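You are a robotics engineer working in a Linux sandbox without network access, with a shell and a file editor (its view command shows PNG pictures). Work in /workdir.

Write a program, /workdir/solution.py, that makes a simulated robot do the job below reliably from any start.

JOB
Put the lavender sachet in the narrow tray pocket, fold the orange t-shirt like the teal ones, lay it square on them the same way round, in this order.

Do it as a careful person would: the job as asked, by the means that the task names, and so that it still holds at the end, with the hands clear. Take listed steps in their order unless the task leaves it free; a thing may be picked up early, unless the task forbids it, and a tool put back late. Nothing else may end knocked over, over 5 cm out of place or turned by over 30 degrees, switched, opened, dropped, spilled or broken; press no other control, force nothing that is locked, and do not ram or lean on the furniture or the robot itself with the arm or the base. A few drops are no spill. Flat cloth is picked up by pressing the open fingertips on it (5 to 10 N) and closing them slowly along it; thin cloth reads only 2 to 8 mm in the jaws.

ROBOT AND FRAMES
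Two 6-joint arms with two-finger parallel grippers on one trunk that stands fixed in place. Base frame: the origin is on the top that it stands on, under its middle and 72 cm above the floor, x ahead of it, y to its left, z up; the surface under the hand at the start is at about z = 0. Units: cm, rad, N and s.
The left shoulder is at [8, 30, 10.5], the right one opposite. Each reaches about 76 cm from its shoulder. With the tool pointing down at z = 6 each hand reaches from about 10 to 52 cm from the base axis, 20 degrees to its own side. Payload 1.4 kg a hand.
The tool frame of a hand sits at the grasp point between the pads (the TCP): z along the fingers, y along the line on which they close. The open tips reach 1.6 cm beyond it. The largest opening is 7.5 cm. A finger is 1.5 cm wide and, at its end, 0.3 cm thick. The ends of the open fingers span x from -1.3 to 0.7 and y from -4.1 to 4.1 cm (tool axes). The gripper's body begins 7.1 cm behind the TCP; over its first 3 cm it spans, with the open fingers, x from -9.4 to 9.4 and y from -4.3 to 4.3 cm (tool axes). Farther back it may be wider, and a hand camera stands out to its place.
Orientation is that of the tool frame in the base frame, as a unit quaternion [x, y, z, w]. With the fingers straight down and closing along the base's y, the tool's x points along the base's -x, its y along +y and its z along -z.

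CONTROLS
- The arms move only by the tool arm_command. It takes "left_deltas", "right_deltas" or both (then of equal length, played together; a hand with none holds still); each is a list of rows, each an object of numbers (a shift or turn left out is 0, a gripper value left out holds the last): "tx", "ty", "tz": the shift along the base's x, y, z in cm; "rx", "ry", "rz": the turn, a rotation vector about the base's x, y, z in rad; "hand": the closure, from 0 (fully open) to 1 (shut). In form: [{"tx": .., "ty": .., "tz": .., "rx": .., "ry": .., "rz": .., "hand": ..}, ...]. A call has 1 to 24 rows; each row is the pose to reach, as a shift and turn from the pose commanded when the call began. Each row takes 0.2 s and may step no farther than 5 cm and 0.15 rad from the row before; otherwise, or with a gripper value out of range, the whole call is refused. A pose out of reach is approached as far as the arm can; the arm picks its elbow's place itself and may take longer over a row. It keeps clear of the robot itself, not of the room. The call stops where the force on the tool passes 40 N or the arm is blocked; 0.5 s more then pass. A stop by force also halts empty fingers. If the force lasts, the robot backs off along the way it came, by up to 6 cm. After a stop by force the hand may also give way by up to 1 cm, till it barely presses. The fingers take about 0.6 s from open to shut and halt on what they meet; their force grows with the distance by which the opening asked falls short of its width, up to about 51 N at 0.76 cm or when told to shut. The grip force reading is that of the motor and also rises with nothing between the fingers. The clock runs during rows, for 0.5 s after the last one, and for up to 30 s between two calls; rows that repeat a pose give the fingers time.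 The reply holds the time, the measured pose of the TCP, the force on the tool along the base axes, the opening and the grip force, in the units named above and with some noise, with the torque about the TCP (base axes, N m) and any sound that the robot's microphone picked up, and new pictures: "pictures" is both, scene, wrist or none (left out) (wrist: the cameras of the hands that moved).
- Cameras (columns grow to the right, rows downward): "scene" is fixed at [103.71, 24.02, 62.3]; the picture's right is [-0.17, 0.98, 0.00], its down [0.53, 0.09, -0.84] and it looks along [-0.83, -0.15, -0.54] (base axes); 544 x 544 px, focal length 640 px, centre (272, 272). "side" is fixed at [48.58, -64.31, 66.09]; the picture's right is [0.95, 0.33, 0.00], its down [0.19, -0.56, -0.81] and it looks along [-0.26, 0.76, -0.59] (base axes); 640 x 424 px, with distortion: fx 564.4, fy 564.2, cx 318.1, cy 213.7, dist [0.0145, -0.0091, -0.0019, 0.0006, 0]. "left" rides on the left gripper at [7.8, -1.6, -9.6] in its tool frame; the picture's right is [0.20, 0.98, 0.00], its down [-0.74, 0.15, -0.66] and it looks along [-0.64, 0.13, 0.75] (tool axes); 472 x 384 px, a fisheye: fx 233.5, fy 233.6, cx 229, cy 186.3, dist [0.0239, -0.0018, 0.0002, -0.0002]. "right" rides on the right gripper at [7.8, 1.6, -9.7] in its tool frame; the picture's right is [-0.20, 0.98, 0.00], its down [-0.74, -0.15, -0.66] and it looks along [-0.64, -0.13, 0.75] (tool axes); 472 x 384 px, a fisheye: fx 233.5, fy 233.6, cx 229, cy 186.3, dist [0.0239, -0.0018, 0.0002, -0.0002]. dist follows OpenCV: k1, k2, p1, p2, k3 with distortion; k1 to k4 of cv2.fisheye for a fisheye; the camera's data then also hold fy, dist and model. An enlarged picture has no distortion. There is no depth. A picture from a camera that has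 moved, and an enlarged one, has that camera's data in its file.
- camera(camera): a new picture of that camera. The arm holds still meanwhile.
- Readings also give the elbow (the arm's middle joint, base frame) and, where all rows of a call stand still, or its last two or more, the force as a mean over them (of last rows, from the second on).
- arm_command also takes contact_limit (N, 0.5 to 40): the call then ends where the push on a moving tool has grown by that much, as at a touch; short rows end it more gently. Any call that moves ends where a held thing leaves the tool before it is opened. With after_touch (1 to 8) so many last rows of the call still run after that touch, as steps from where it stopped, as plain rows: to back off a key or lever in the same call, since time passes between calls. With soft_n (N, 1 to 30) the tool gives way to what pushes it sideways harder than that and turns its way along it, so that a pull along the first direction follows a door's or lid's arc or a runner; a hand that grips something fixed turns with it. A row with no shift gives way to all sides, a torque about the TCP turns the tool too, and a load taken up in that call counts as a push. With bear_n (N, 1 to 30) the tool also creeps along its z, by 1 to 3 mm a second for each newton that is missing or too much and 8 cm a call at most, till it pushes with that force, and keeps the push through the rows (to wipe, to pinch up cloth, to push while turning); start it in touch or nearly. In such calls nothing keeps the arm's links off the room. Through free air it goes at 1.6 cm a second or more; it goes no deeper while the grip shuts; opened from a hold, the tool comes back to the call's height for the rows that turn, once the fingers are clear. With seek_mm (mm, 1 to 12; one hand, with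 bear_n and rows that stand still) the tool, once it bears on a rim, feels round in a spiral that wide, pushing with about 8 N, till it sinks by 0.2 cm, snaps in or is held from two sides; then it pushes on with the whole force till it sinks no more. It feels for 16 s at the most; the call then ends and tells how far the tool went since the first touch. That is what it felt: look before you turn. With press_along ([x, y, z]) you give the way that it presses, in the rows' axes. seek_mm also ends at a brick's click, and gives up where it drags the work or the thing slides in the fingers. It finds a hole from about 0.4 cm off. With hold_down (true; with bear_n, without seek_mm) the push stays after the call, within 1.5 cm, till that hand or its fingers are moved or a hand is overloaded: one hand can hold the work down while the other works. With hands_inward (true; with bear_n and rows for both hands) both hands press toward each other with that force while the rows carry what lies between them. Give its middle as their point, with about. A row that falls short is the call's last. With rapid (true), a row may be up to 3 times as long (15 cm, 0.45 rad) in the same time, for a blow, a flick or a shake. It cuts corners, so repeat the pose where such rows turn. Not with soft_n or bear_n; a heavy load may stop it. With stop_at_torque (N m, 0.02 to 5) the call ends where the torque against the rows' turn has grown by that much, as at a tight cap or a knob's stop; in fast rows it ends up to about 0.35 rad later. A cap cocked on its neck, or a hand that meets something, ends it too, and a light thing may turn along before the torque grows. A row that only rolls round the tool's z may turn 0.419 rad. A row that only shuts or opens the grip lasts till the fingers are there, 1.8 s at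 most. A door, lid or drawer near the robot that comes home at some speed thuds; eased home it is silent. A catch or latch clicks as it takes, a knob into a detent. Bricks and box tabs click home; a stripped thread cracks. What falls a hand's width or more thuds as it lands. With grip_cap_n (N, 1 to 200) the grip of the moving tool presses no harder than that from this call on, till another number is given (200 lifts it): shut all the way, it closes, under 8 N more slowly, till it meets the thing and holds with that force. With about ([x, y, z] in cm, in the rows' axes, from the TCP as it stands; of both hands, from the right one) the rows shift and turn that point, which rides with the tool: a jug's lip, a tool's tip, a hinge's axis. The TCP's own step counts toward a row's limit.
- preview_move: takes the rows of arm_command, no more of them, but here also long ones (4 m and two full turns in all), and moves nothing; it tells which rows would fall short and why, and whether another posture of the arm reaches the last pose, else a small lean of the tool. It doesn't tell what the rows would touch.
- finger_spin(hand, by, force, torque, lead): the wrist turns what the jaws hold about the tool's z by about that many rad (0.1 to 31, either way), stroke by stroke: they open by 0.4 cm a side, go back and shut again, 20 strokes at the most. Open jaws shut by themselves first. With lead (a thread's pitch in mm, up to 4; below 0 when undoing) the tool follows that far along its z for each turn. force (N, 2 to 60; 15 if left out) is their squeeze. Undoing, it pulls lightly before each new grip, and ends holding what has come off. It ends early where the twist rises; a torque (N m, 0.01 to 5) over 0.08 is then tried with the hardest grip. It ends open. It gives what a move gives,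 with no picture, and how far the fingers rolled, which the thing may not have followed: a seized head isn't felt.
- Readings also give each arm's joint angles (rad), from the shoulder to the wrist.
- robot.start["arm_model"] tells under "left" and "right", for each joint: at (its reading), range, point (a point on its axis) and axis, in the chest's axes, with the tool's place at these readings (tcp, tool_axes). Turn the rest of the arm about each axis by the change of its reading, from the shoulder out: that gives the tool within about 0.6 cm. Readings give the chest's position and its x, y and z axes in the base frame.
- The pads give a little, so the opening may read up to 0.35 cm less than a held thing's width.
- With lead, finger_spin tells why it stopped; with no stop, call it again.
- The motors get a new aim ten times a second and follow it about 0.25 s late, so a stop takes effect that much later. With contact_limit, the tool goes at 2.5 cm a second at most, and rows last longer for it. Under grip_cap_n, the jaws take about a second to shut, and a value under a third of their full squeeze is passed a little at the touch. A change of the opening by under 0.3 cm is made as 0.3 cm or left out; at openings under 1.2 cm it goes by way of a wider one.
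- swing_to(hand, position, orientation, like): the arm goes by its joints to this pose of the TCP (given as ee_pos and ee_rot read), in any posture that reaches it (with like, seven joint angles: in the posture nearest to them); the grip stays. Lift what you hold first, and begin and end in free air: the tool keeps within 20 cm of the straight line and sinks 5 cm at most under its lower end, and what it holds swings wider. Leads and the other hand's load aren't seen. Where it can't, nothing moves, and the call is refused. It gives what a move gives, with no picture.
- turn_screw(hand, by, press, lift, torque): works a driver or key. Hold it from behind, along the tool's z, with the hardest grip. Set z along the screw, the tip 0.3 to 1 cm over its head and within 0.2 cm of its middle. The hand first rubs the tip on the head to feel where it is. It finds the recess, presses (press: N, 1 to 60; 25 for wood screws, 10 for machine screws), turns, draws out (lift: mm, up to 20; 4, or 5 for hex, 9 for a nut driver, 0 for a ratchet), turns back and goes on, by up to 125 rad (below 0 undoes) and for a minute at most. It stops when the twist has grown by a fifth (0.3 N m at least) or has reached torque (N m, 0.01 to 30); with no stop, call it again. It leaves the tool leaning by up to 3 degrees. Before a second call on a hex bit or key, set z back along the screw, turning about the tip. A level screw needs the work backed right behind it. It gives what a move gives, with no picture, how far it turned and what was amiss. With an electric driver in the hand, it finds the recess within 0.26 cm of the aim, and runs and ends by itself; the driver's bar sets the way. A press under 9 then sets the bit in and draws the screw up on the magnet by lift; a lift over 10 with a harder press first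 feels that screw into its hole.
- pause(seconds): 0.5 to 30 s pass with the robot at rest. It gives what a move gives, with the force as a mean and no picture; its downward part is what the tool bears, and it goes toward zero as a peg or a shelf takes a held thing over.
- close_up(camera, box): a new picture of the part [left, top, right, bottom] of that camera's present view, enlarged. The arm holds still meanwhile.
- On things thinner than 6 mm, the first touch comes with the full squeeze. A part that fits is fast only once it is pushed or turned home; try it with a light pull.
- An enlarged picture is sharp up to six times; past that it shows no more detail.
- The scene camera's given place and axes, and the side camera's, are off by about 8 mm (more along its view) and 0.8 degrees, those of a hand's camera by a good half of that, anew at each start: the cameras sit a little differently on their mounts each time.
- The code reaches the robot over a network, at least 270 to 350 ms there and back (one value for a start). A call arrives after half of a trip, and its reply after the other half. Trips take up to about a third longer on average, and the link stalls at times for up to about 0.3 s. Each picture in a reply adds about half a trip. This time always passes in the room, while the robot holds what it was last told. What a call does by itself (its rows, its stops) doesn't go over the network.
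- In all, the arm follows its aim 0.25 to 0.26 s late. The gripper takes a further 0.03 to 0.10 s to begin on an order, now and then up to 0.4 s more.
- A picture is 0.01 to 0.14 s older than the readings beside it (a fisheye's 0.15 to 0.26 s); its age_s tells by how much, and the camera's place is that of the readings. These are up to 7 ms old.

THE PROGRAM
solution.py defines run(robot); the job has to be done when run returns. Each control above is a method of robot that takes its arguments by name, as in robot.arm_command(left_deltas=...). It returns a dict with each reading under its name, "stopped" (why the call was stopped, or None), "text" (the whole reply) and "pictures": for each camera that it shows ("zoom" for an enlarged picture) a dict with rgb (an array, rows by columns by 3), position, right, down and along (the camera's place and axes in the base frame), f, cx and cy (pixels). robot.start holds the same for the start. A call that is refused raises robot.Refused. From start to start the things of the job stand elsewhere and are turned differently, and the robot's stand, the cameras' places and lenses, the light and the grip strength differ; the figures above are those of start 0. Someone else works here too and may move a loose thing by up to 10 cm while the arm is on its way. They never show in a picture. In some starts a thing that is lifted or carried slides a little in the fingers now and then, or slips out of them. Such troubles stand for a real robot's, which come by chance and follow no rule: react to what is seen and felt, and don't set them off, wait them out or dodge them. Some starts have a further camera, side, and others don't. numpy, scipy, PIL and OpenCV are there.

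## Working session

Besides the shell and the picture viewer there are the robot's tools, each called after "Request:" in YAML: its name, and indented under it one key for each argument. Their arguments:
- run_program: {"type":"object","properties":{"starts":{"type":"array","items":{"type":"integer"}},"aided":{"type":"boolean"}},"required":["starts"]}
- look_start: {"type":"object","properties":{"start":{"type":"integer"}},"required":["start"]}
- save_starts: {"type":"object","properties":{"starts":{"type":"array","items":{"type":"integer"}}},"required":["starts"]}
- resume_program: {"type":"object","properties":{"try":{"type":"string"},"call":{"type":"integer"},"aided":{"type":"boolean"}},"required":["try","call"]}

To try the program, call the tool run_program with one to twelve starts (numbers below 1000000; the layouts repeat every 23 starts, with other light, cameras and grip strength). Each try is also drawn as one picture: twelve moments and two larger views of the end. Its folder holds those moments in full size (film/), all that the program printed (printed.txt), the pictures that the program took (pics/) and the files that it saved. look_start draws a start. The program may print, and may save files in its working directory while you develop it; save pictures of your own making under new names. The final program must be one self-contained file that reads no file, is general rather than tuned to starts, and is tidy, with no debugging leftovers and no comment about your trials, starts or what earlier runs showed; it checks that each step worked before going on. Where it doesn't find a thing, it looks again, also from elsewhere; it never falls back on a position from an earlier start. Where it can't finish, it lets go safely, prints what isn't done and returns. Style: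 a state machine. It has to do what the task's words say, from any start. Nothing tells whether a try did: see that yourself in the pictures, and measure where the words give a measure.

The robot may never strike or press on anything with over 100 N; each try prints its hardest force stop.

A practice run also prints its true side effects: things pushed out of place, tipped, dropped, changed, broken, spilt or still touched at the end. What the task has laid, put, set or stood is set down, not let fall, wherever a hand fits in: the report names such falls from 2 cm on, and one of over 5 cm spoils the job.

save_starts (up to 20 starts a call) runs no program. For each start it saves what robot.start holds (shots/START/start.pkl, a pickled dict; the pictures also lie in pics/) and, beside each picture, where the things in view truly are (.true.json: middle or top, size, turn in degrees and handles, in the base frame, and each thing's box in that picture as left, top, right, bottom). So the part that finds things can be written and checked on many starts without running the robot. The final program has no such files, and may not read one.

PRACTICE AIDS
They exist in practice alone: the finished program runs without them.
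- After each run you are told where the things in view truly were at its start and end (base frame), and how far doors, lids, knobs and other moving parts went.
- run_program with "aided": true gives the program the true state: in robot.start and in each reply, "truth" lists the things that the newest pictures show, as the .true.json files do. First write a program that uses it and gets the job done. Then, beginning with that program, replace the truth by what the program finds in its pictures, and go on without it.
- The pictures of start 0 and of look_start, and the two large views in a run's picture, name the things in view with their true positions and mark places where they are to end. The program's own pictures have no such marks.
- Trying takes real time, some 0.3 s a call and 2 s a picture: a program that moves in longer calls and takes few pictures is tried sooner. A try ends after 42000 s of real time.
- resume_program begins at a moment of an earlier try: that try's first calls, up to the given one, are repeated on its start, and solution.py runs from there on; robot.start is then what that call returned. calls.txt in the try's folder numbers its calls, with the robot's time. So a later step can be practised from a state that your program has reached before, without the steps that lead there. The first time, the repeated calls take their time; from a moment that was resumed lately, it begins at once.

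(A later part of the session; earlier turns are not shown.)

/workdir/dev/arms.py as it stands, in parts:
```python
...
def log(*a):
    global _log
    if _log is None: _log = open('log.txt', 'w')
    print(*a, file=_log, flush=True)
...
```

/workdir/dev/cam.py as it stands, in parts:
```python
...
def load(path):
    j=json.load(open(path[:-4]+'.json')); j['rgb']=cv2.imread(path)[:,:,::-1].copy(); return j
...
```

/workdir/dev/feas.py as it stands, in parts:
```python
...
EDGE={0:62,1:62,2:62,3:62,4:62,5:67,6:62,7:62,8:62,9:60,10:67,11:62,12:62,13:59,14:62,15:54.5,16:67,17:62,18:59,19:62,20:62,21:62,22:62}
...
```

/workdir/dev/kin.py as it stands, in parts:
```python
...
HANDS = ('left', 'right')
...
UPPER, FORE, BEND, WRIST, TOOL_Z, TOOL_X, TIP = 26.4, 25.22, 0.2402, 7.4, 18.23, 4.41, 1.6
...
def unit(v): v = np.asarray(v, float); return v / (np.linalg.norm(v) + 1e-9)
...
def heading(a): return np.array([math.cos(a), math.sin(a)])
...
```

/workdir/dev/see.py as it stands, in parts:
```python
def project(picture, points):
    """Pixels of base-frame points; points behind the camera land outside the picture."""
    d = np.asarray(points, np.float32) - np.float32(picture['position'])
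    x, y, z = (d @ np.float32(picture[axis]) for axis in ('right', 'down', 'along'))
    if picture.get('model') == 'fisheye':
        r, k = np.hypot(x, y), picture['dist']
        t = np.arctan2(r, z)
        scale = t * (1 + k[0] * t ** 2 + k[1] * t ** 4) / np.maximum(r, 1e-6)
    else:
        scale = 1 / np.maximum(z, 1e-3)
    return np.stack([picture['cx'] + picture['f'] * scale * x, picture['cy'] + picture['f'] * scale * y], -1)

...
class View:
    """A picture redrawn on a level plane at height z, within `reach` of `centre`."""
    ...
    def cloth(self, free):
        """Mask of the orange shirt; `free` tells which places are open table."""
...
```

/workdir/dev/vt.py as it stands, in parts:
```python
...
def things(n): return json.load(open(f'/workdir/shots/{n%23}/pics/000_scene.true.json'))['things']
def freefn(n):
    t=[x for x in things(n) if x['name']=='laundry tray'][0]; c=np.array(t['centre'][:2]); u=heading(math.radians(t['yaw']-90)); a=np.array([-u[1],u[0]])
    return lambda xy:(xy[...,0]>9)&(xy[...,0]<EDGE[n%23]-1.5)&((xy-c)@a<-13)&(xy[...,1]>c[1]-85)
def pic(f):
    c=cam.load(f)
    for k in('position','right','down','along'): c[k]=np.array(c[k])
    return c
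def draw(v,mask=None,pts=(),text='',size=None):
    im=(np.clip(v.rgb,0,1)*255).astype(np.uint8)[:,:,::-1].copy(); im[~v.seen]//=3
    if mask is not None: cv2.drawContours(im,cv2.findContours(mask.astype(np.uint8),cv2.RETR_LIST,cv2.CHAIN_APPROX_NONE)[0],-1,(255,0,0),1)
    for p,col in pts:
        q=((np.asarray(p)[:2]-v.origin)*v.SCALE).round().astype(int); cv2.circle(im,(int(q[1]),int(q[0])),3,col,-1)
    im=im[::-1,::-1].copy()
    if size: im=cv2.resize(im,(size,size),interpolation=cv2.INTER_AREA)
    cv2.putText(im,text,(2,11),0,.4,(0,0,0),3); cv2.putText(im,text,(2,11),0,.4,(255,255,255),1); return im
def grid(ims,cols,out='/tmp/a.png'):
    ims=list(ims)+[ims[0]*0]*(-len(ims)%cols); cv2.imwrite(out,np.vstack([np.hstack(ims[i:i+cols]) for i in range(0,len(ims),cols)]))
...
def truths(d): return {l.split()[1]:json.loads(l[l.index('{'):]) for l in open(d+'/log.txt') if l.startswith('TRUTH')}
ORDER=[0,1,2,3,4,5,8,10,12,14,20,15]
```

View /tmp/a.png

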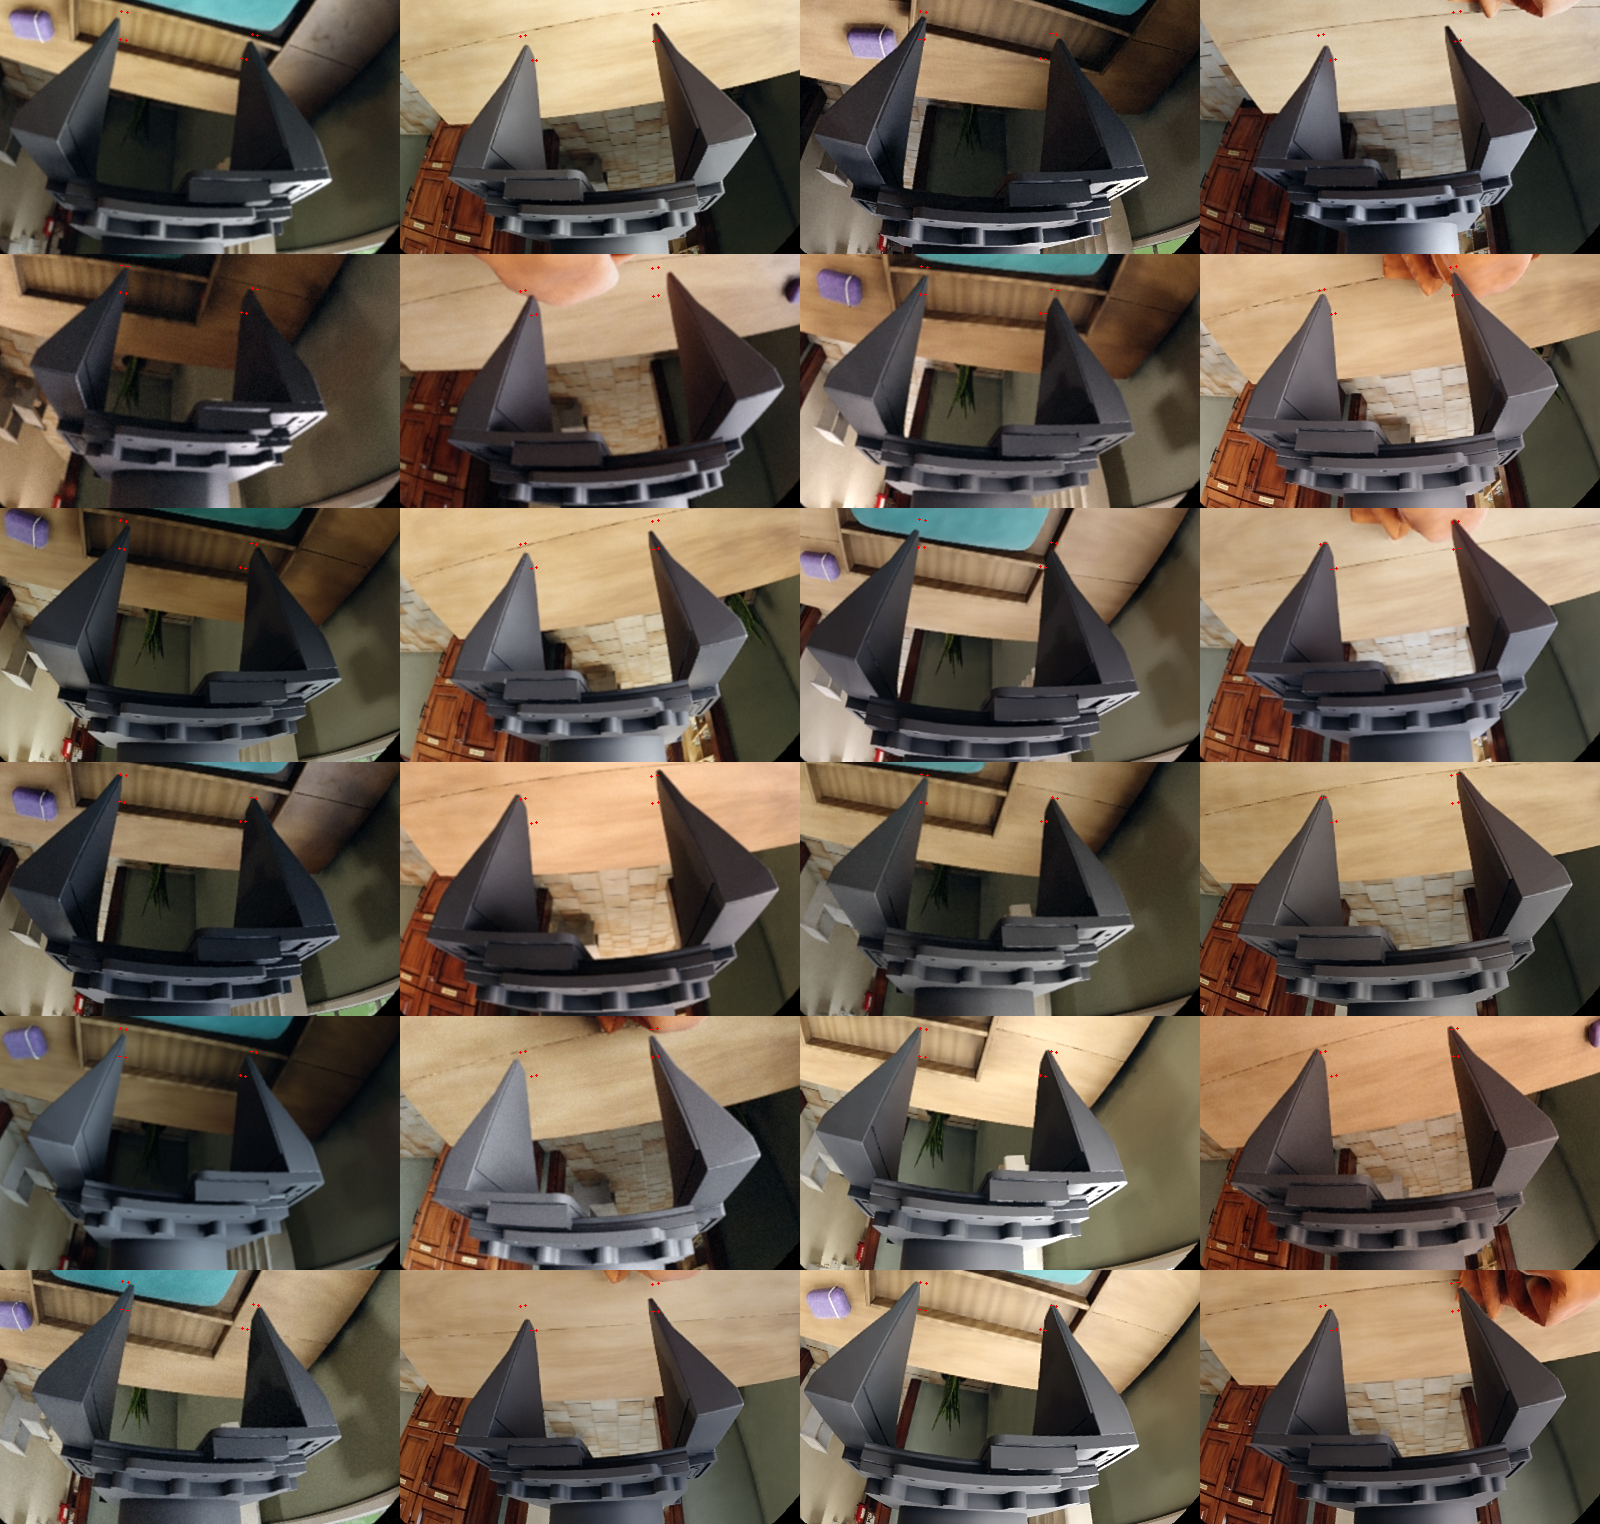

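```bash
cd /workdir && grep -E "TRUTH (flat|half|end)|PILE" runs/013_start5/log.txt runs/013_start14/log.txt runs/013_start15/log.txt runs/013_start10/log.txt | cut -c1-900; cat dev/feas.py
```

```text
runs/013_start5/log.txt:TRUTH flat 84.8 {"name": "orange t-shirt", "centre": [38.0, -9.9, 0.6], "corners": [[16.8, 4.9, 0.2], [17.3, -23.4, 0.1], [50.0, -29.8, 0.5], [52.3, 8.6, 0.6]], "top_z": 3.8, "own_corners": [[17.6, -20.8, 0.3], [17.0, 4.5, 1.3], [48.4, 5.1, 0.1], [48.7, -25.7, 0.1]], "lies_open": 0.83, "neck": [56.8, -10.5, 1.2]}
runs/013_start5/log.txt:TRUTH half 202.4 {"name": "orange t-shirt", "centre": [23.6, -9.0, 1.3], "corners": [[9.4, -3.8, 1.3], [11.8, -17.4, 0.4], [32.6, -19.7, 1.1], [33.8, 1.4, 1.2]], "top_z": 4.0, "own_corners": [[18.1, -19.4, 0.8], [19.2, -4.7, 1.1], [23.3, -7.5, 0.5], [21.3, -11.5, 0.5]], "lies_open": 0.32, "neck": [10.5, -8.7, 0.2]}
runs/013_start5/log.txt:TRUTH end 237.8 {"name": "orange t-shirt", "centre": [33.1, 26.3, 5.8], "corners": [[22.9, 37.4, 3.5], [23.8, 14.2, 3.1], [42.5, 15.9, 6.1], [42.4, 36.6, 6.3]], "top_z": 8.8, "own_corners": [[27.2, 14.1, 3.2], [28.2, 33.5, 6.2], [27.3, 28.0, 5.3], [27.8, 23.9, 5.2]], "lies_open": 0.34, "neck": [21.2, 26.5, 3.3]}
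runs/013_start5/log.txt:PILE [{"name": "folded teal t-shirt", "centre": [33.4, 26.1, 3.7], "size": [18.9, 22.9, 2.1], "yaw": 88.0, "tilt": 0, "foot_top_z": [2.7, 4.8]}, {"name": "folded teal t-shirt", "centre": [33.2, 26.7, 1.6], "size": [18.9, 22.9, 2.1], "yaw": 87.0, "tilt": 0, "foot_top_z": [0.4, 2.8]}]
runs/013_start14/log.txt:TRUTH flat 83.5 {"name": "orange t-shirt", "centre": [35.5, 1.3, 0.5], "corners": [[14.6, 15.0, 0.8], [14.8, -14.7, 0.2], [49.4, -18.0, 0.5], [44.1, 23.7, 1.4]], "top_z": 2.7, "own_corners": [[14.8, -14.7, 0.2], [15.1, 14.4, 0.1], [43.8, 21.7, 0.9], [46.0, -15.5, 0.1]], "lies_open": 0.89, "neck": [54.8, 2.4, 0.2]}
runs/013_start14/log.txt:TRUTH half 170.2 {"name": "orange t-shirt", "centre": [19.6, 0.2, 1.5], "corners": [[7.4, 7.1, 1.7], [7.8, -8.0, 2.0], [29.8, -10.3, 2.3], [26.7, 11.8, 3.3]], "top_z": 5.6, "own_corners": [[15.0, -3.7, 1.0], [16.3, 4.0, 0.9], [15.4, -0.5, 0.6], [20.3, -1.3, 0.5]], "lies_open": 0.31, "neck": [6.3, -0.9, 0.2]}
runs/013_start14/log.txt:TRUTH end 200.3 {"name": "orange t-shirt", "centre": [27.9, 35.9, 5.5], "corners": [[17.9, 48.4, 2.7], [17.7, 23.1, 4.7], [37.1, 24.1, 7.0], [36.1, 48.7, 4.9]], "top_z": 8.8, "own_corners": [[22.0, 30.0, 5.6], [24.9, 50.7, 0.2], [19.8, 42.0, 4.8], [25.6, 31.7, 5.3]], "lies_open": 0.39, "neck": [16.1, 34.5, 2.4]}
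runs/013_start14/log.txt:PILE [{"name": "folded teal t-shirt", "centre": [28.7, 35.4, 3.7], "size": [18.9, 22.9, 2.1], "yaw": 91.0, "tilt": 0, "foot_top_z": [2.7, 4.8]}, {"name": "folded teal t-shirt", "centre": [28.4, 35.7, 1.6], "size": [18.9, 22.9, 2.1], "yaw": 90.0, "tilt": 0, "foot_top_z": [0.4, 2.8]}]
runs/013_start15/log.txt:TRUTH flat 78.4 {"name": "orange t-shirt", "centre": [34.9, 3.9, 0.7], "corners": [[13.7, 18.2, 1.1], [14.1, -12.3, 1.0], [48.4, -12.9, 2.7], [48.4, 22.5, 1.4]], "top_z": 2.9, "own_corners": [[14.1, -12.3, 1.0], [14.3, 18.6, 0.2], [44.4, 17.9, 0.1], [44.5, -12.7, 0.1]], "lies_open": 0.85, "neck": [53.8, 5.6, 0.2]}
runs/013_start15/log.txt:TRUTH half 176.2 {"name": "orange t-shirt", "centre": [22.0, 4.3, 1.3], "corners": [[7.9, 7.9, 0.9], [12.1, -5.4, 1.9], [32.2, -5.8, 1.3], [29.9, 15.9, 1.5]], "top_z": 4.2, "own_corners": [[15.7, -0.7, 1.1], [15.5, 9.0, 0.9], [20.6, 8.5, 0.5], [22.6, -0.3, 0.5]], "lies_open": 0.32, "neck": [9.9, 2.9, 0.2]}
runs/013_start10/log.txt:TRUTH flat 97.5 {"name": "orange t-shirt", "centre": [38.0, -10.4, 0.7], "corners": [[17.1, -25.2, 0.7], [51.5, -29.1, 1.3], [51.7, 6.8, 1.2], [17.7, 4.1, 1.1]], "top_z": 3.1, "own_corners": [[17.1, -25.2, 0.7], [18.2, 4.5, 0.2], [46.7, 5.9, 0.1], [48.7, -26.7, 0.9]], "lies_open": 0.85, "neck": [56.4, -9.9, 0.4]}
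runs/013_start10/log.txt:TRUTH half 197.0 {"name": "orange t-shirt", "centre": [21.8, -10.2, 1.5], "corners": [[11.3, 1.2, 1.9], [13.0, -21.1, 1.9], [32.2, -20.5, 2.9], [30.9, -0.5, 1.5]], "top_z": 4.7, "own_corners": [[18.6, -15.6, 0.9], [20.0, -7.5, 1.0], [17.8, 3.8, 1.1], [21.9, -20.8, 2.1]], "lies_open": 0.33, "neck": [12.7, -11.6, 0.4]}
runs/013_start10/log.txt:TRUTH end 228.7 {"name": "orange t-shirt", "centre": [33.1, 26.2, 5.6], "corners": [[22.3, 15.4, 4.9], [42.7, 14.9, 6.8], [42.9, 35.2, 5.8], [23.6, 38.8, 4.0]], "top_z": 9.0, "own_corners": [[28.7, 18.2, 5.6], [31.8, 30.4, 6.0], [32.1, 38.8, 0.4], [27.5, 15.3, 4.6]], "lies_open": 0.38, "neck": [19.3, 25.3, 2.9]}
runs/013_start10/log.txt:PILE [{"name": "folded teal t-shirt", "centre": [33.5, 25.1, 3.7], "size": [18.9, 22.9, 2.1], "yaw": 88.0, "tilt": 0, "foot_top_z": [2.7, 4.8]}, {"name": "folded teal t-shirt", "centre": [33.3, 25.7, 1.6], "size": [18.9, 22.9, 2.1], "yaw": 87.0, "tilt": 0, "foot_top_z": [0.4, 2.8]}]
import sys,json; sys.path.insert(0,'/workdir/dev')
from kin import *
EDGE={0:62,1:62,2:62,3:62,4:62,5:67,6:62,7:62,8:62,9:60,10:67,11:62,12:62,13:59,14:62,15:54.5,16:67,17:62,18:59,19:62,20:62,21:62,22:62}
def layout(n):
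    T=json.load(open(f'/workdir/shots/{n}/pics/000_scene.true.json'))['things']
    tray=[x for x in T if x['name']=='laundry tray'][0]; pile=max((t for t in T if 'teal' in t['name']), key=lambda t: t['centre'][2])
    pu=heading(math.radians(pile['yaw']-90)); S=Space(); pc=np.array(pile['centre'][:2])
    S.blocks=[(np.array(tray['centre'][:2]),pu,33.6,24,2.4),(pc,pu,22.9,18.9,4.8)]
    return S,pc,pu,float(np.clip(tray['centre'][1]-33,-17,3)),min(22,EDGE[n]-41.5)
def opts(S,h,p,yaws,tilts=np.arange(-.2,.81,.1)):
    Y,T=(v.ravel() for v in np.meshgrid(np.radians(yaws),tilts)); R=Rot.from_euler('ZY',np.c_[Y,-T]).as_matrix()@DOWN
    ok=S.allows(h,p-[0,0,1.1],R,.03)&S.allows(h,p+[0,0,3],R,.03); return np.degrees(Y[ok]).round(),T[ok],R[ok]
def pair(S,pl,pr,yl,yr):
    a=opts(S,'left',pl,yl); b=opts(S,'right',pr,yr)
    if not len(a[0]) or not len(b[0]): return '  no '+('L' if not len(a[0]) else 'R')+' '*9
    g=gap(spheres('left',pl,a[2])[:,None],spheres('right',pr,b[2])[None],LINK>=0,LINK>=0)
    c=np.minimum(g,3.5)-.5*abs(a[1])[:,None]-.5*abs(b[1]); i,j=np.unravel_index(c.argmax(),g.shape)
    return f'{g[i,j]:4.1f} {a[1][i]:4.1f} {b[1][j]:4.1f} '
if __name__=='__main__':
  print('side folds: Lopt1 | Ropt1 (end,diag) | Ropt2')
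  for n in range(23):
    S,pc,pu,yc,xh=layout(n); P=lambda s,y,z=0:np.array([xh+s,yc+y,z])
    print(f'{n:2d} yc{yc:5.1f} xh{xh:5.1f} |',pair(S,P(30,17.5),P(1,13.8),[0,-10,10],[65]),'|',pair(S,P(1,-13.8),P(30,-17.5),[-90],[0,10,-10]),pair(S,P(1,-13.8),P(30,-17.5),[-65],[0,10,-10]),pair(S,P(1,-13.8),P(30,-17.5),[-45],[0,10,-10]),'|',pair(S,P(30,-17.5),P(1,-13.8),[-45,-35],[-45,-20,0,20]))
  for name in ('pick','place'):
    print(name); combos=[(0,0),(0,90),(45,90),(45,115),(-70,90),(-90,90),(0,65)]; print(' '*3,*[f'{str(c):15s}' for c in combos])
    for n in range(23):
        S,pc,pu,yc,xh=layout(n); pa=np.array([-pu[1],pu[0]]); d=math.degrees(angle(pu)) if name=='place' else 0
        P=(lambda s,y:np.array([xh+s,yc+y,0])) if name=='pick' else (lambda s,y:at(pc+(s-10.3)*pu+y*pa,7))
        pos=lambda a,sg:P(3.5,8*sg) if a==0 else P(2,7*sg)
        print(f'{n:2d} ',*[pair(S,pos(l,1),pos(r,-1),[l+d],[r+d]) for l,r in combos])
```

```bash
cd /workdir && cat > /tmp/t2.py <<'E'
exec(open('/workdir/dev/vt.py').read())
import pickle
# back-project the finger region on the tool plane x=-0.3, aligned by simple search
ims=[]
for n in (0,1,2,3,4,6,7,10):
    s=pickle.load(open(f'/workdir/shots/{n}/start.pkl','rb'))
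    h='right'
    c=s['pictures'][h]
    for k in('position','right','down','along'): c[k]=np.array(c[k])
    R=Rot.from_quat(s[h+'_ee_rot']).as_matrix(); p=np.array(s[h+'_ee_pos'])+TIP*R[:,2]
    Z,Y=np.meshgrid(np.arange(2,-4,-.025),np.arange(-8,8,.025),indexing='ij')
    uv=project(c,p+np.stack([0*Z-.3,Y,Z],-1)@R.T).astype(np.float32)
    im=cv2.remap(c['rgb'][:,:,::-1].copy(),uv[...,0],uv[...,1],cv2.INTER_CUBIC)
    for y in range(-8,8): cv2.line(im,(int((y+8)*40),0),(int((y+8)*40),240),(0,255,0) if abs(y)==4 else (200,200,200),1)
    for z in range(2,-4,-1): cv2.line(im,(0,(2-z)*40),(640,(2-z)*40),(0,255,0) if z==0 else (200,200,200),1)
    ims.append(im)
grid(ims,2)
E
python3 /tmp/t2.py
```

```text
(no output)
```

View /tmp/a.png

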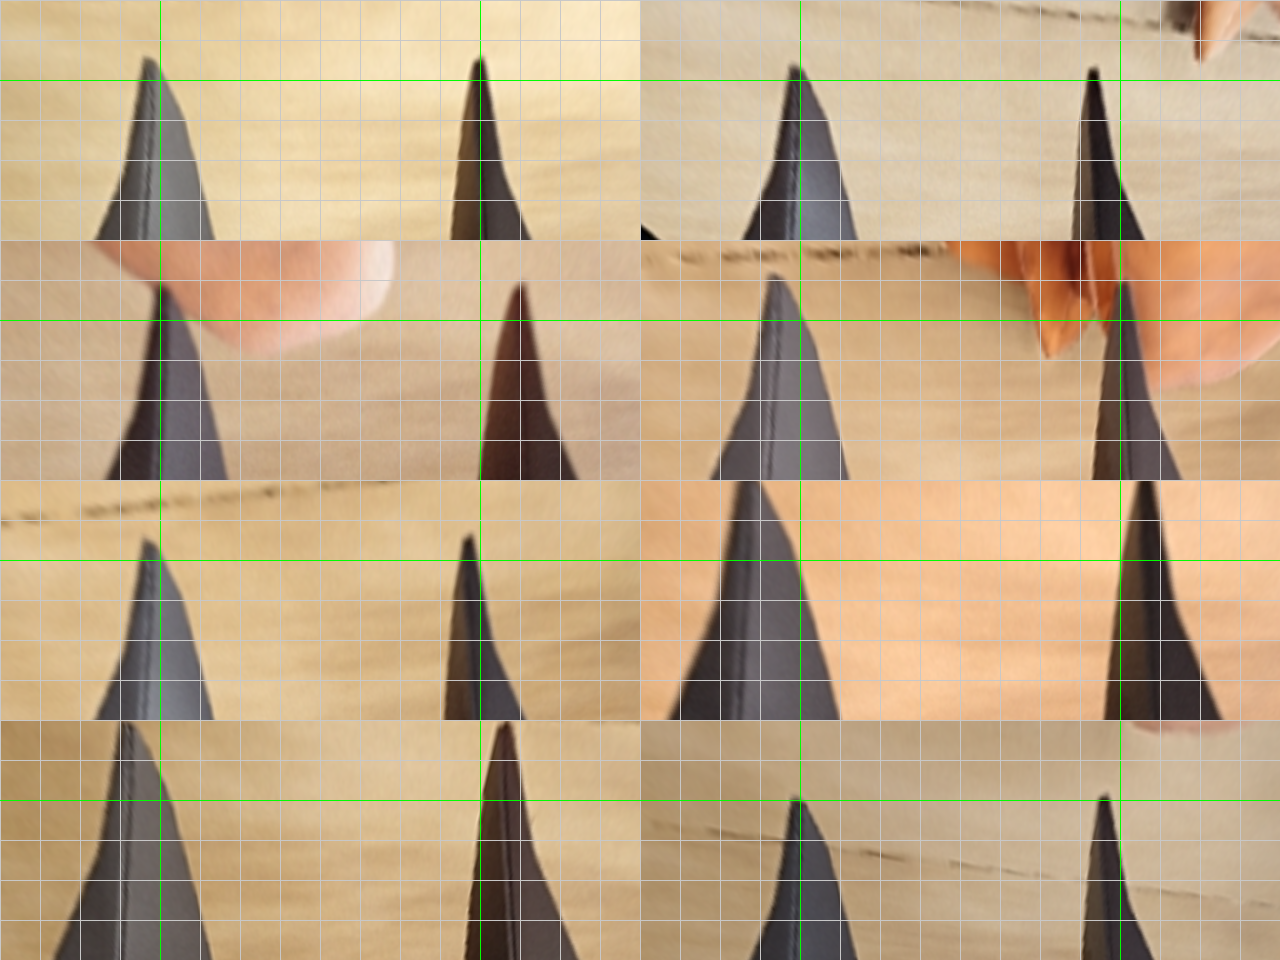

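```bash
cd /workdir && cat >> dev/see.py <<'E'

def mount_error(picture, p, R, opening):
    """Where a hand's camera sits against its reading (tool axes), judged by the fingertips; None if they don't show."""
    z, y = np.mgrid[3.6:-4:-0.05, -3:3:0.05]
    wedge = np.zeros((61, 41), np.float32)
    depth, across = np.mgrid[-30:31, -20:21] * 0.05
    width = 0.14 + 0.27 * depth
    inside = (depth > 0) & (abs(across) < width - 0.05)
    around = (depth > -0.45) & (abs(across) < np.maximum(width, 0.14) + 0.4) & ((depth < -0.05) | (abs(across) > width + 0.05))
    weight = 1 / (0.6 + abs(depth))
    wedge = (weight * (around / (weight * around).sum() - inside / (weight * inside).sum())).astype(np.float32)
    red = np.log(np.float32(picture['rgb'][..., 0]) + 25)
    camera = R.T @ (picture['position'] - p)
    normal, offset = np.zeros((3, 3)), np.zeros(3)
    for side in (-1, 1):
        tip = np.array([0.3, side * (opening / 2 + 0.2), 0.0])
        plane = tip + np.stack([0 * z, y, z], -1)
        uv = project(picture, p + plane @ R.T)
        score = cv2.filter2D(cv2.remap(red, uv[..., 0], uv[..., 1], cv2.INTER_LINEAR), -1, wedge)[:-35, 22:-22]
        best = np.unravel_index(score.argmax(), score.shape)
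        if score[best] < 0.25: return None
        ray = unit(plane[:-35, 22:-22][best] - camera)
        across_ray = np.eye(3) - np.outer(ray, ray)
        normal, offset = normal + across_ray, offset + across_ray @ (tip - camera)
    return np.linalg.solve(normal + 0.02 * np.eye(3), offset)
E
cat > /tmp/t3.py <<'E'
exec(open('/workdir/dev/vt.py').read())
import pickle
out=[]
for n in range(0,24):
    s=pickle.load(open(f'/workdir/shots/{n}/start.pkl','rb')); l=[]
    for h in HANDS:
        c=s['pictures'][h]
        for k in('position','right','down','along'): c[k]=np.array(c[k])
        R=Rot.from_quat(s[h+'_ee_rot']).as_matrix(); p=np.array(s[h+'_ee_pos'])+TIP*R[:,2]
        t=time.time(); e=mount_error(c,p,R,7.5); l.append(None if e is None else e.round(2))
        if e is not None: out.append(e)
    print(n,*l, round(time.time()-t,3))
print(np.mean(out,0),np.median(out,0),np.std(out,0))
E
python3 /tmp/t3.py; cat runs/013_start5/pics/020_left.json | head -c 900; cat runs/013_start5/calls.txt | cut -c1-150 | head -40
```

```text
{"position": [27.14, -8.92, 16.9], "right": [-0.18, 0.9778, -0.1065], "down": [0.5917, 0.1941, 0.7825], "along": [0.7858, 0.0778, -0.6136], "f": 233.5, "cx": 229.0, "cy": 186.3, "fy": 233.6, "dist": [0.0239, -0.0018, 0.0002, -0.0002], "model": "fisheye", "age_s": 0.223}1 3.1 s arm_command
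2 5.3 s arm_command
3 8.5 s arm_command
4 11.9 s arm_command
5 16.4 s arm_command
6 18.4 s arm_command
7 20.7 s arm_command
8 25.5 s arm_command
9 28.8 s arm_command
10 29.2 s close_up
11 31.7 s arm_command
12 35.9 s arm_command
13 39.3 s arm_command
14 43.0 s arm_command
15 52.0 s arm_command
16 52.9 s close_up
17 57.1 s arm_command
18 66.5 s arm_command
19 72.2 s arm_command
20 76.3 s arm_command
21 84.8 s arm_command
22 85.6 s close_up
23 88.4 s arm_command
24 93.2 s arm_command
25 96.2 s arm_command
26 99.5 s arm_command
27 103.5 s arm_command
28 104.4 s close_up
29 106.2 s arm_command
30 110.1 s arm_command
31 112.1 s arm_command
32 115.6 s arm_command
33 116.2 s close_up
34 118.0 s arm_command
35 136.3 s arm_command
36 138.5 s arm_command
37 141.9 s arm_command
38 142.6 s close_up
39 144.7 s arm_command
40 153.6 s arm_commandTraceback (most recent call last):
  File "/tmp/t3.py", line 10, in <module>
    t=time.time(); e=mount_error(c,p,R,7.5); l.append(None if e is None else e.round(2))
                     ~~~~~~~~~~~^^^^^^^^^^^
  File "<string>", line 79, in mount_error
cv2.error: OpenCV(4.12.0) /io/opencv/modules/imgproc/src/imgwarp.cpp:1821: error: (-215:Assertion failed) ((map1.type() == CV_32FC2 || map1.type() == CV_16SC2) && map2.empty()) || (map1.type() == CV_32FC1 && map2.type() == CV_32FC1) in function 'remap'
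```

```bash
cd /workdir && sed -i "s/return np.stack(\[picture\['cx'\] + picture\['f'\] \* scale \* x, picture\['cy'\] + picture\['f'\] \* scale \* y\], -1)/return np.stack([picture['cx'] + picture['f'] * scale * x, picture['cy'] + picture['f'] * scale * y], -1).astype(np.float32)/" dev/see.py && python3 /tmp/t3.py
```

```text
0 [-0.03  0.38  0.26] [0.3  0.04 0.05] 0.008
1 [-0.39 -0.12  0.42] [ 1.09  0.43 -0.83] 0.006
2 [ 0.2   0.09 -0.66] [-0.23 -0.64  0.49] 0.007
3 [ 0.1  -0.07  0.15] [-0.06  0.04  0.06] 0.006
4 [-0.16 -0.28  0.02] [ 0.53  0.23 -0.26] 0.007
5 [-0.25  0.67  1.45] [-0.22  0.   -0.39] 0.006
6 [-0.42  0.19  0.14] [-0.99 -0.07  0.48] 0.008
7 [ 0.06  0.06 -0.34] [-0.64 -0.16  0.14] 0.006
8 [-1.1 -0.3  1.4] [-0.25  0.31  0.54] 0.008
9 [-0.16  0.39 -0.37] [-0.56  0.29 -0.06] 0.006
10 [-0.2   0.1   0.81] [ 0.85  0.25 -0.26] 0.007
11 [-0.54  0.33  0.2 ] [ 0.06 -0.34 -0.08] 0.006
12 [-0.25  0.19  0.91] [-0.76 -0.05  0.24] 0.007
13 [ 0.28  0.35 -0.16] [ 0.12  0.17 -0.25] 0.007
14 [-0.27  0.03  0.64] [-0.09  0.01 -0.75] 0.008
15 [ 0.14 -0.08  0.4 ] [-0.17  0.01  0.15] 0.007
16 [-0.09  0.26  0.06] [-0.26  0.02 -0.23] 0.008
17 [ 0.02  0.02 -0.38] [ 0.18  0.24 -0.14] 0.006
18 [-0.21  0.86  1.1 ] [ 0.14  0.13 -0.38] 0.007
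19 [ 0.55 -0.37 -0.21] [-0.8   0.32 -0.47] 0.007
20 [ 0.11  0.54 -0.46] [ 0.09  0.11 -0.28] 0.008
21 [ 0.55 -1.04 -0.18] [-0.11  0.84 -0.13] 0.006
22 [ 0.33 -0.16  0.05] [-0.4  -0.22 -0.44] 0.007
23 [-0.62  0.43  0.35] [ 0.21  0.04 -0.82] 0.006
[-0.08975349  0.09353867  0.04128984] [-0.09975838  0.07538429 -0.02053016] [0.42796675 0.33532112 0.51511389]
```

```bash
cd /workdir && cat > /tmp/t4.py <<'E'
exec(open('/workdir/dev/vt.py').read())
ims=[]
for n in range(24):
    c=pic(f'/workdir/shots/{n}/pics/000_scene.png'); T=things(n)
    v=View(c,(40,5),55,z=0)
    tr=[t for t in T if t['name']=='laundry tray'][0]; po=[t for t in T if 'pocket' in t['name']][0]; pile=max((t for t in T if 'teal' in t['name']), key=lambda t: t['centre'][2]); sa=[t for t in T if 'sachet' in t['name']][0]; sh=[t for t in T if 'orange' in t['name']][0]
    u=heading(math.radians(pile['yaw']-90)); d=np.array(po['top'][:2])-pile['centre'][:2]
    print(n,'pocket vs pile',round(d@u,2),round(d@[-u[1],u[0]],2),'yaw',po['yaw']-pile['yaw'],pile['size'],'| sachet',sa['centre'],sa['yaw'],'| shirt',sh['centre'],sh['own_corners'][2],'tray',tr['centre'][:2])
    ims.append(draw(v,None,[(sh['own_corners'][2],(255,0,0)),((EDGE[n%23],0),(0,0,255))],str(n),330)[30:270])
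grid(ims,5)
E
python3 /tmp/t4.py
```

```text
0 pocket vs pile 16.4 0.11 yaw 0.0 [18.9, 22.9, 2.1] | sachet [51.0, 12.0, 1.1] 100.0 | shirt [28.8, -18.3, 3.2] [25.1, -7.9, 0.1] tray [34.1, 30.0]
1 pocket vs pile 16.37 0.21 yaw 0.0 [18.9, 22.9, 2.1] | sachet [50.2, 17.1, 1.1] 96.0 | shirt [34.2, -14.9, 3.2] [28.2, -5.6, 0.1] tray [31.4, 35.8]
2 pocket vs pile 16.32 0.23 yaw 0.0 [18.9, 22.9, 2.1] | sachet [51.3, 0.7, 1.1] 85.0 | shirt [36.3, -31.3, 3.2] [30.1, -22.1, 0.1] tray [34.3, 20.9]
3 pocket vs pile 16.35 0.16 yaw 0.0 [18.9, 22.9, 2.1] | sachet [48.7, 11.8, 1.1] 84.0 | shirt [37.5, -20.8, 3.2] [33.0, -10.7, 0.1] tray [33.5, 30.3]
4 pocket vs pile 16.31 0.03 yaw -1.0 [18.9, 22.9, 2.1] | sachet [48.6, 10.5, 1.1] 80.0 | shirt [31.5, -18.8, 3.2] [31.2, -7.8, 0.1] tray [33.6, 30.4]
5 pocket vs pile 16.31 -0.03 yaw -1.0 [18.9, 22.9, 2.1] | sachet [53.4, 8.0, 1.1] 92.0 | shirt [36.6, -24.0, 3.2] [32.1, -13.9, 0.1] tray [36.5, 26.2]
6 pocket vs pile 16.4 0.0 yaw -1.0 [18.9, 22.9, 2.1] | sachet [50.8, 12.0, 1.1] 87.0 | shirt [30.8, -14.8, 3.2] [27.8, -4.2, 0.1] tray [33.1, 30.2]
7 pocket vs pile 16.3 0.18 yaw 0.0 [18.9, 22.9, 2.1] | sachet [48.4, 1.8, 1.1] 126.0 | shirt [31.1, -24.9, 3.2] [24.3, -16.2, 0.1] tray [34.3, 20.9]
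8 pocket vs pile 16.41 0.13 yaw 0.0 [18.9, 22.9, 2.1] | sachet [49.2, 10.2, 1.1] 106.0 | shirt [35.1, -21.3, 3.2] [31.5, -10.8, 0.1] tray [33.4, 30.1]
9 pocket vs pile 16.3 0.2 yaw 0.0 [18.9, 22.9, 2.1] | sachet [50.7, 0.3, 1.1] 107.0 | shirt [28.9, -26.2, 3.2] [26.8, -15.4, 0.1] tray [34.0, 19.0]
10 pocket vs pile 16.41 -0.03 yaw -1.0 [18.9, 22.9, 2.1] | sachet [53.1, 7.5, 1.1] 98.0 | shirt [32.9, -22.5, 3.2] [27.7, -12.8, 0.1] tray [36.6, 25.2]
11 pocket vs pile 16.4 0.19 yaw 0.0 [18.9, 22.9, 2.1] | sachet [51.2, 10.9, 1.1] 106.0 | shirt [39.3, -13.7, 3.2] [34.0, -4.1, 0.1] tray [32.7, 29.7]
12 pocket vs pile 16.4 0.2 yaw 0.0 [18.9, 22.9, 2.1] | sachet [52.0, 20.3, 1.1] 111.0 | shirt [38.5, -10.6, 3.2] [37.3, 0.4, 0.1] tray [31.9, 40.8]
13 pocket vs pile 16.4 0.2 yaw 0.0 [18.9, 22.9, 2.1] | sachet [45.9, 20.6, 1.1] 111.0 | shirt [35.0, -5.0, 3.2] [28.2, 3.7, 0.1] tray [29.0, 39.0]
14 pocket vs pile 16.41 0.21 yaw 0.0 [18.9, 22.9, 2.1] | sachet [48.5, 13.9, 1.1] 78.0 | shirt [34.5, -16.4, 3.2] [32.7, -5.5, 0.1] tray [31.9, 35.7]
15 pocket vs pile 16.4 0.0 yaw -1.0 [18.9, 22.9, 2.1] | sachet [45.1, 24.4, 1.1] 85.0 | shirt [35.1, -3.1, 3.2] [28.3, 5.6, 0.1] tray [28.8, 45.1]
16 pocket vs pile 16.4 0.2 yaw 0.0 [18.9, 22.9, 2.1] | sachet [53.4, 6.6, 1.1] 94.0 | shirt [32.4, -23.5, 3.2] [24.5, -15.8, 0.1] tray [39.0, 24.0]
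17 pocket vs pile 16.31 0.07 yaw -1.0 [18.9, 22.9, 2.1] | sachet [51.4, 21.4, 1.1] 90.0 | shirt [36.8, -9.8, 3.2] [33.1, 0.6, 0.1] tray [31.9, 39.8]
18 pocket vs pile 16.34 0.06 yaw 0.0 [18.9, 22.9, 2.1] | sachet [45.3, 6.3, 1.1] 111.0 | shirt [27.0, -21.6, 3.2] [20.9, -12.4, 0.1] tray [29.5, 25.4]
19 pocket vs pile 16.42 0.04 yaw -1.0 [18.9, 22.9, 2.1] | sachet [52.1, 20.6, 1.1] 96.0 | shirt [38.6, -5.7, 3.2] [30.8, 2.1, 0.1] tray [33.8, 41.1]
20 pocket vs pile 16.41 -0.13 yaw -1.0 [18.9, 22.9, 2.1] | sachet [50.1, 20.9, 1.1] 99.0 | shirt [35.1, -10.7, 3.2] [29.0, -1.5, 0.1] tray [32.1, 40.2]
21 pocket vs pile 16.4 0.2 yaw 0.0 [18.9, 22.9, 2.1] | sachet [48.2, -0.9, 1.1] 100.0 | shirt [29.0, -26.8, 3.2] [22.4, -17.9, 0.1] tray [34.0, 19.0]
22 pocket vs pile 16.38 0.17 yaw 0.0 [18.9, 22.9, 2.1] | sachet [50.1, 0.7, 1.1] 96.0 | shirt [37.5, -30.7, 3.2] [32.2, -21.1, 0.1] tray [32.0, 20.7]
23 pocket vs pile 16.4 0.11 yaw 0.0 [18.9, 22.9, 2.1] | sachet [51.0, 12.0, 1.1] 100.0 | shirt [28.8, -18.3, 3.2] [25.1, -7.9, 0.1] tray [34.1, 30.0]
```

View /tmp/a.png

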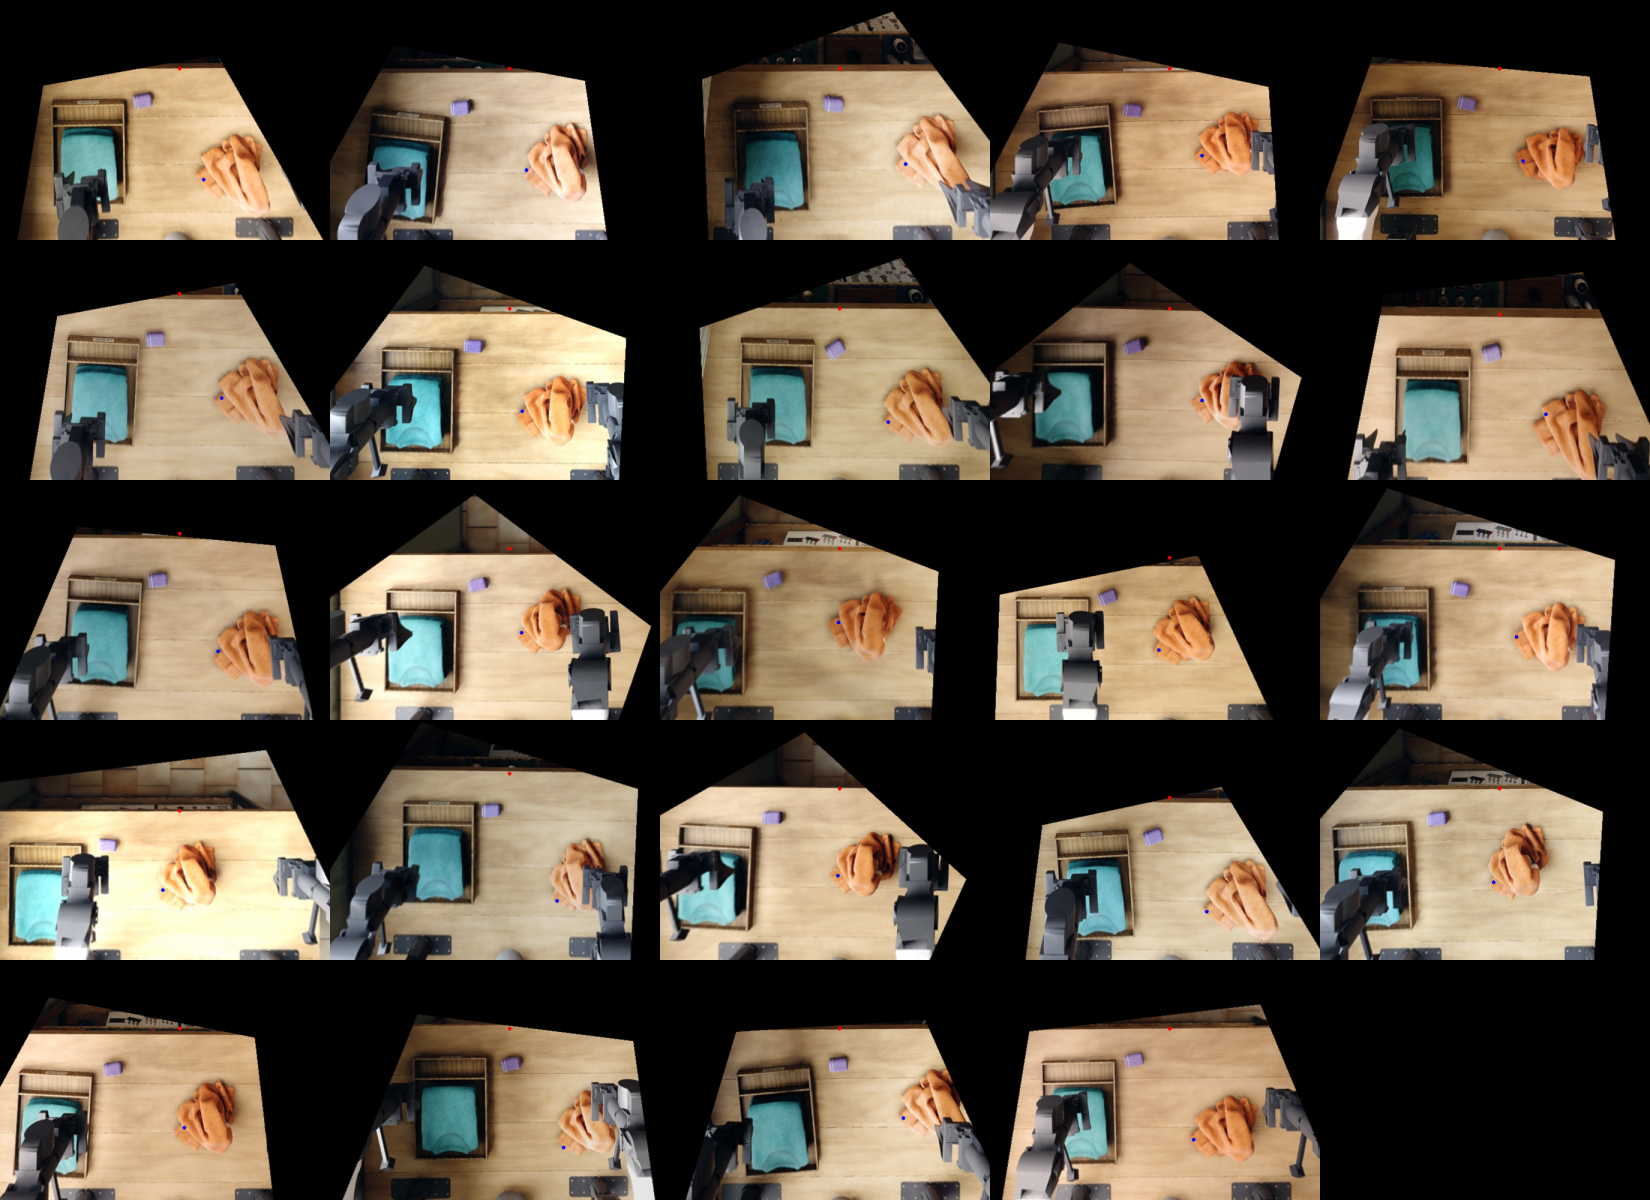

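```bash
cd /workdir && cat > /tmp/t5.py <<'E'
exec(open('/workdir/dev/vt.py').read())
def fix(c,h,opening):
    p,R=tip(c,h); e=mount_error(c,p,R,opening)
    if e is not None: c['position']=c['position']+R@e
    return p,R,e
ims=[]
for n in ORDER:
    d=f'/workdir/runs/013_start{n}'; T=truths(d); fs=sorted(glob.glob(d+'/pics/*.png'))
    zi=[f for f in fs if 'zoom' in f]; k=int(zi[0].split('/')[-1][:3])
    sc=[f for f in fs if 'scene' in f and int(f.split('/')[-1][:3])<k]; lf=[f for f in fs if 'left' in f and int(f.split('/')[-1][:3])<k][-1]; rt=[f for f in fs if 'right' in f and int(f.split('/')[-1][:3])>k][0]
    o=np.array(T['start']['own_corners']); c=pic(lf); p,R,e=fix(c,'left',4); v=View(c,o[2],15); ims.append(draw(v,v.cloth(freefn(n)),[(o[2],(0,255,0))],f'{n} {None if e is None else e.round(1)}',250))
    o=np.array(T['one']['own_corners']); c=pic(sc[-1]); v=View(c,o[3]+[0,8,0],25); ims.append(draw(v,v.cloth(freefn(n)),[(o[3],(0,255,0))],f'{o[3]}',250))
    c=pic(rt); p,R,e=fix(c,'right',4); v=View(c,o[3],15); ims.append(draw(v,v.cloth(freefn(n)),[(o[3],(0,255,0))],f'{n} {None if e is None else e.round(1)}',250))
grid(ims,6)
E
python3 /tmp/t5.py
```

```text
(no output)
```

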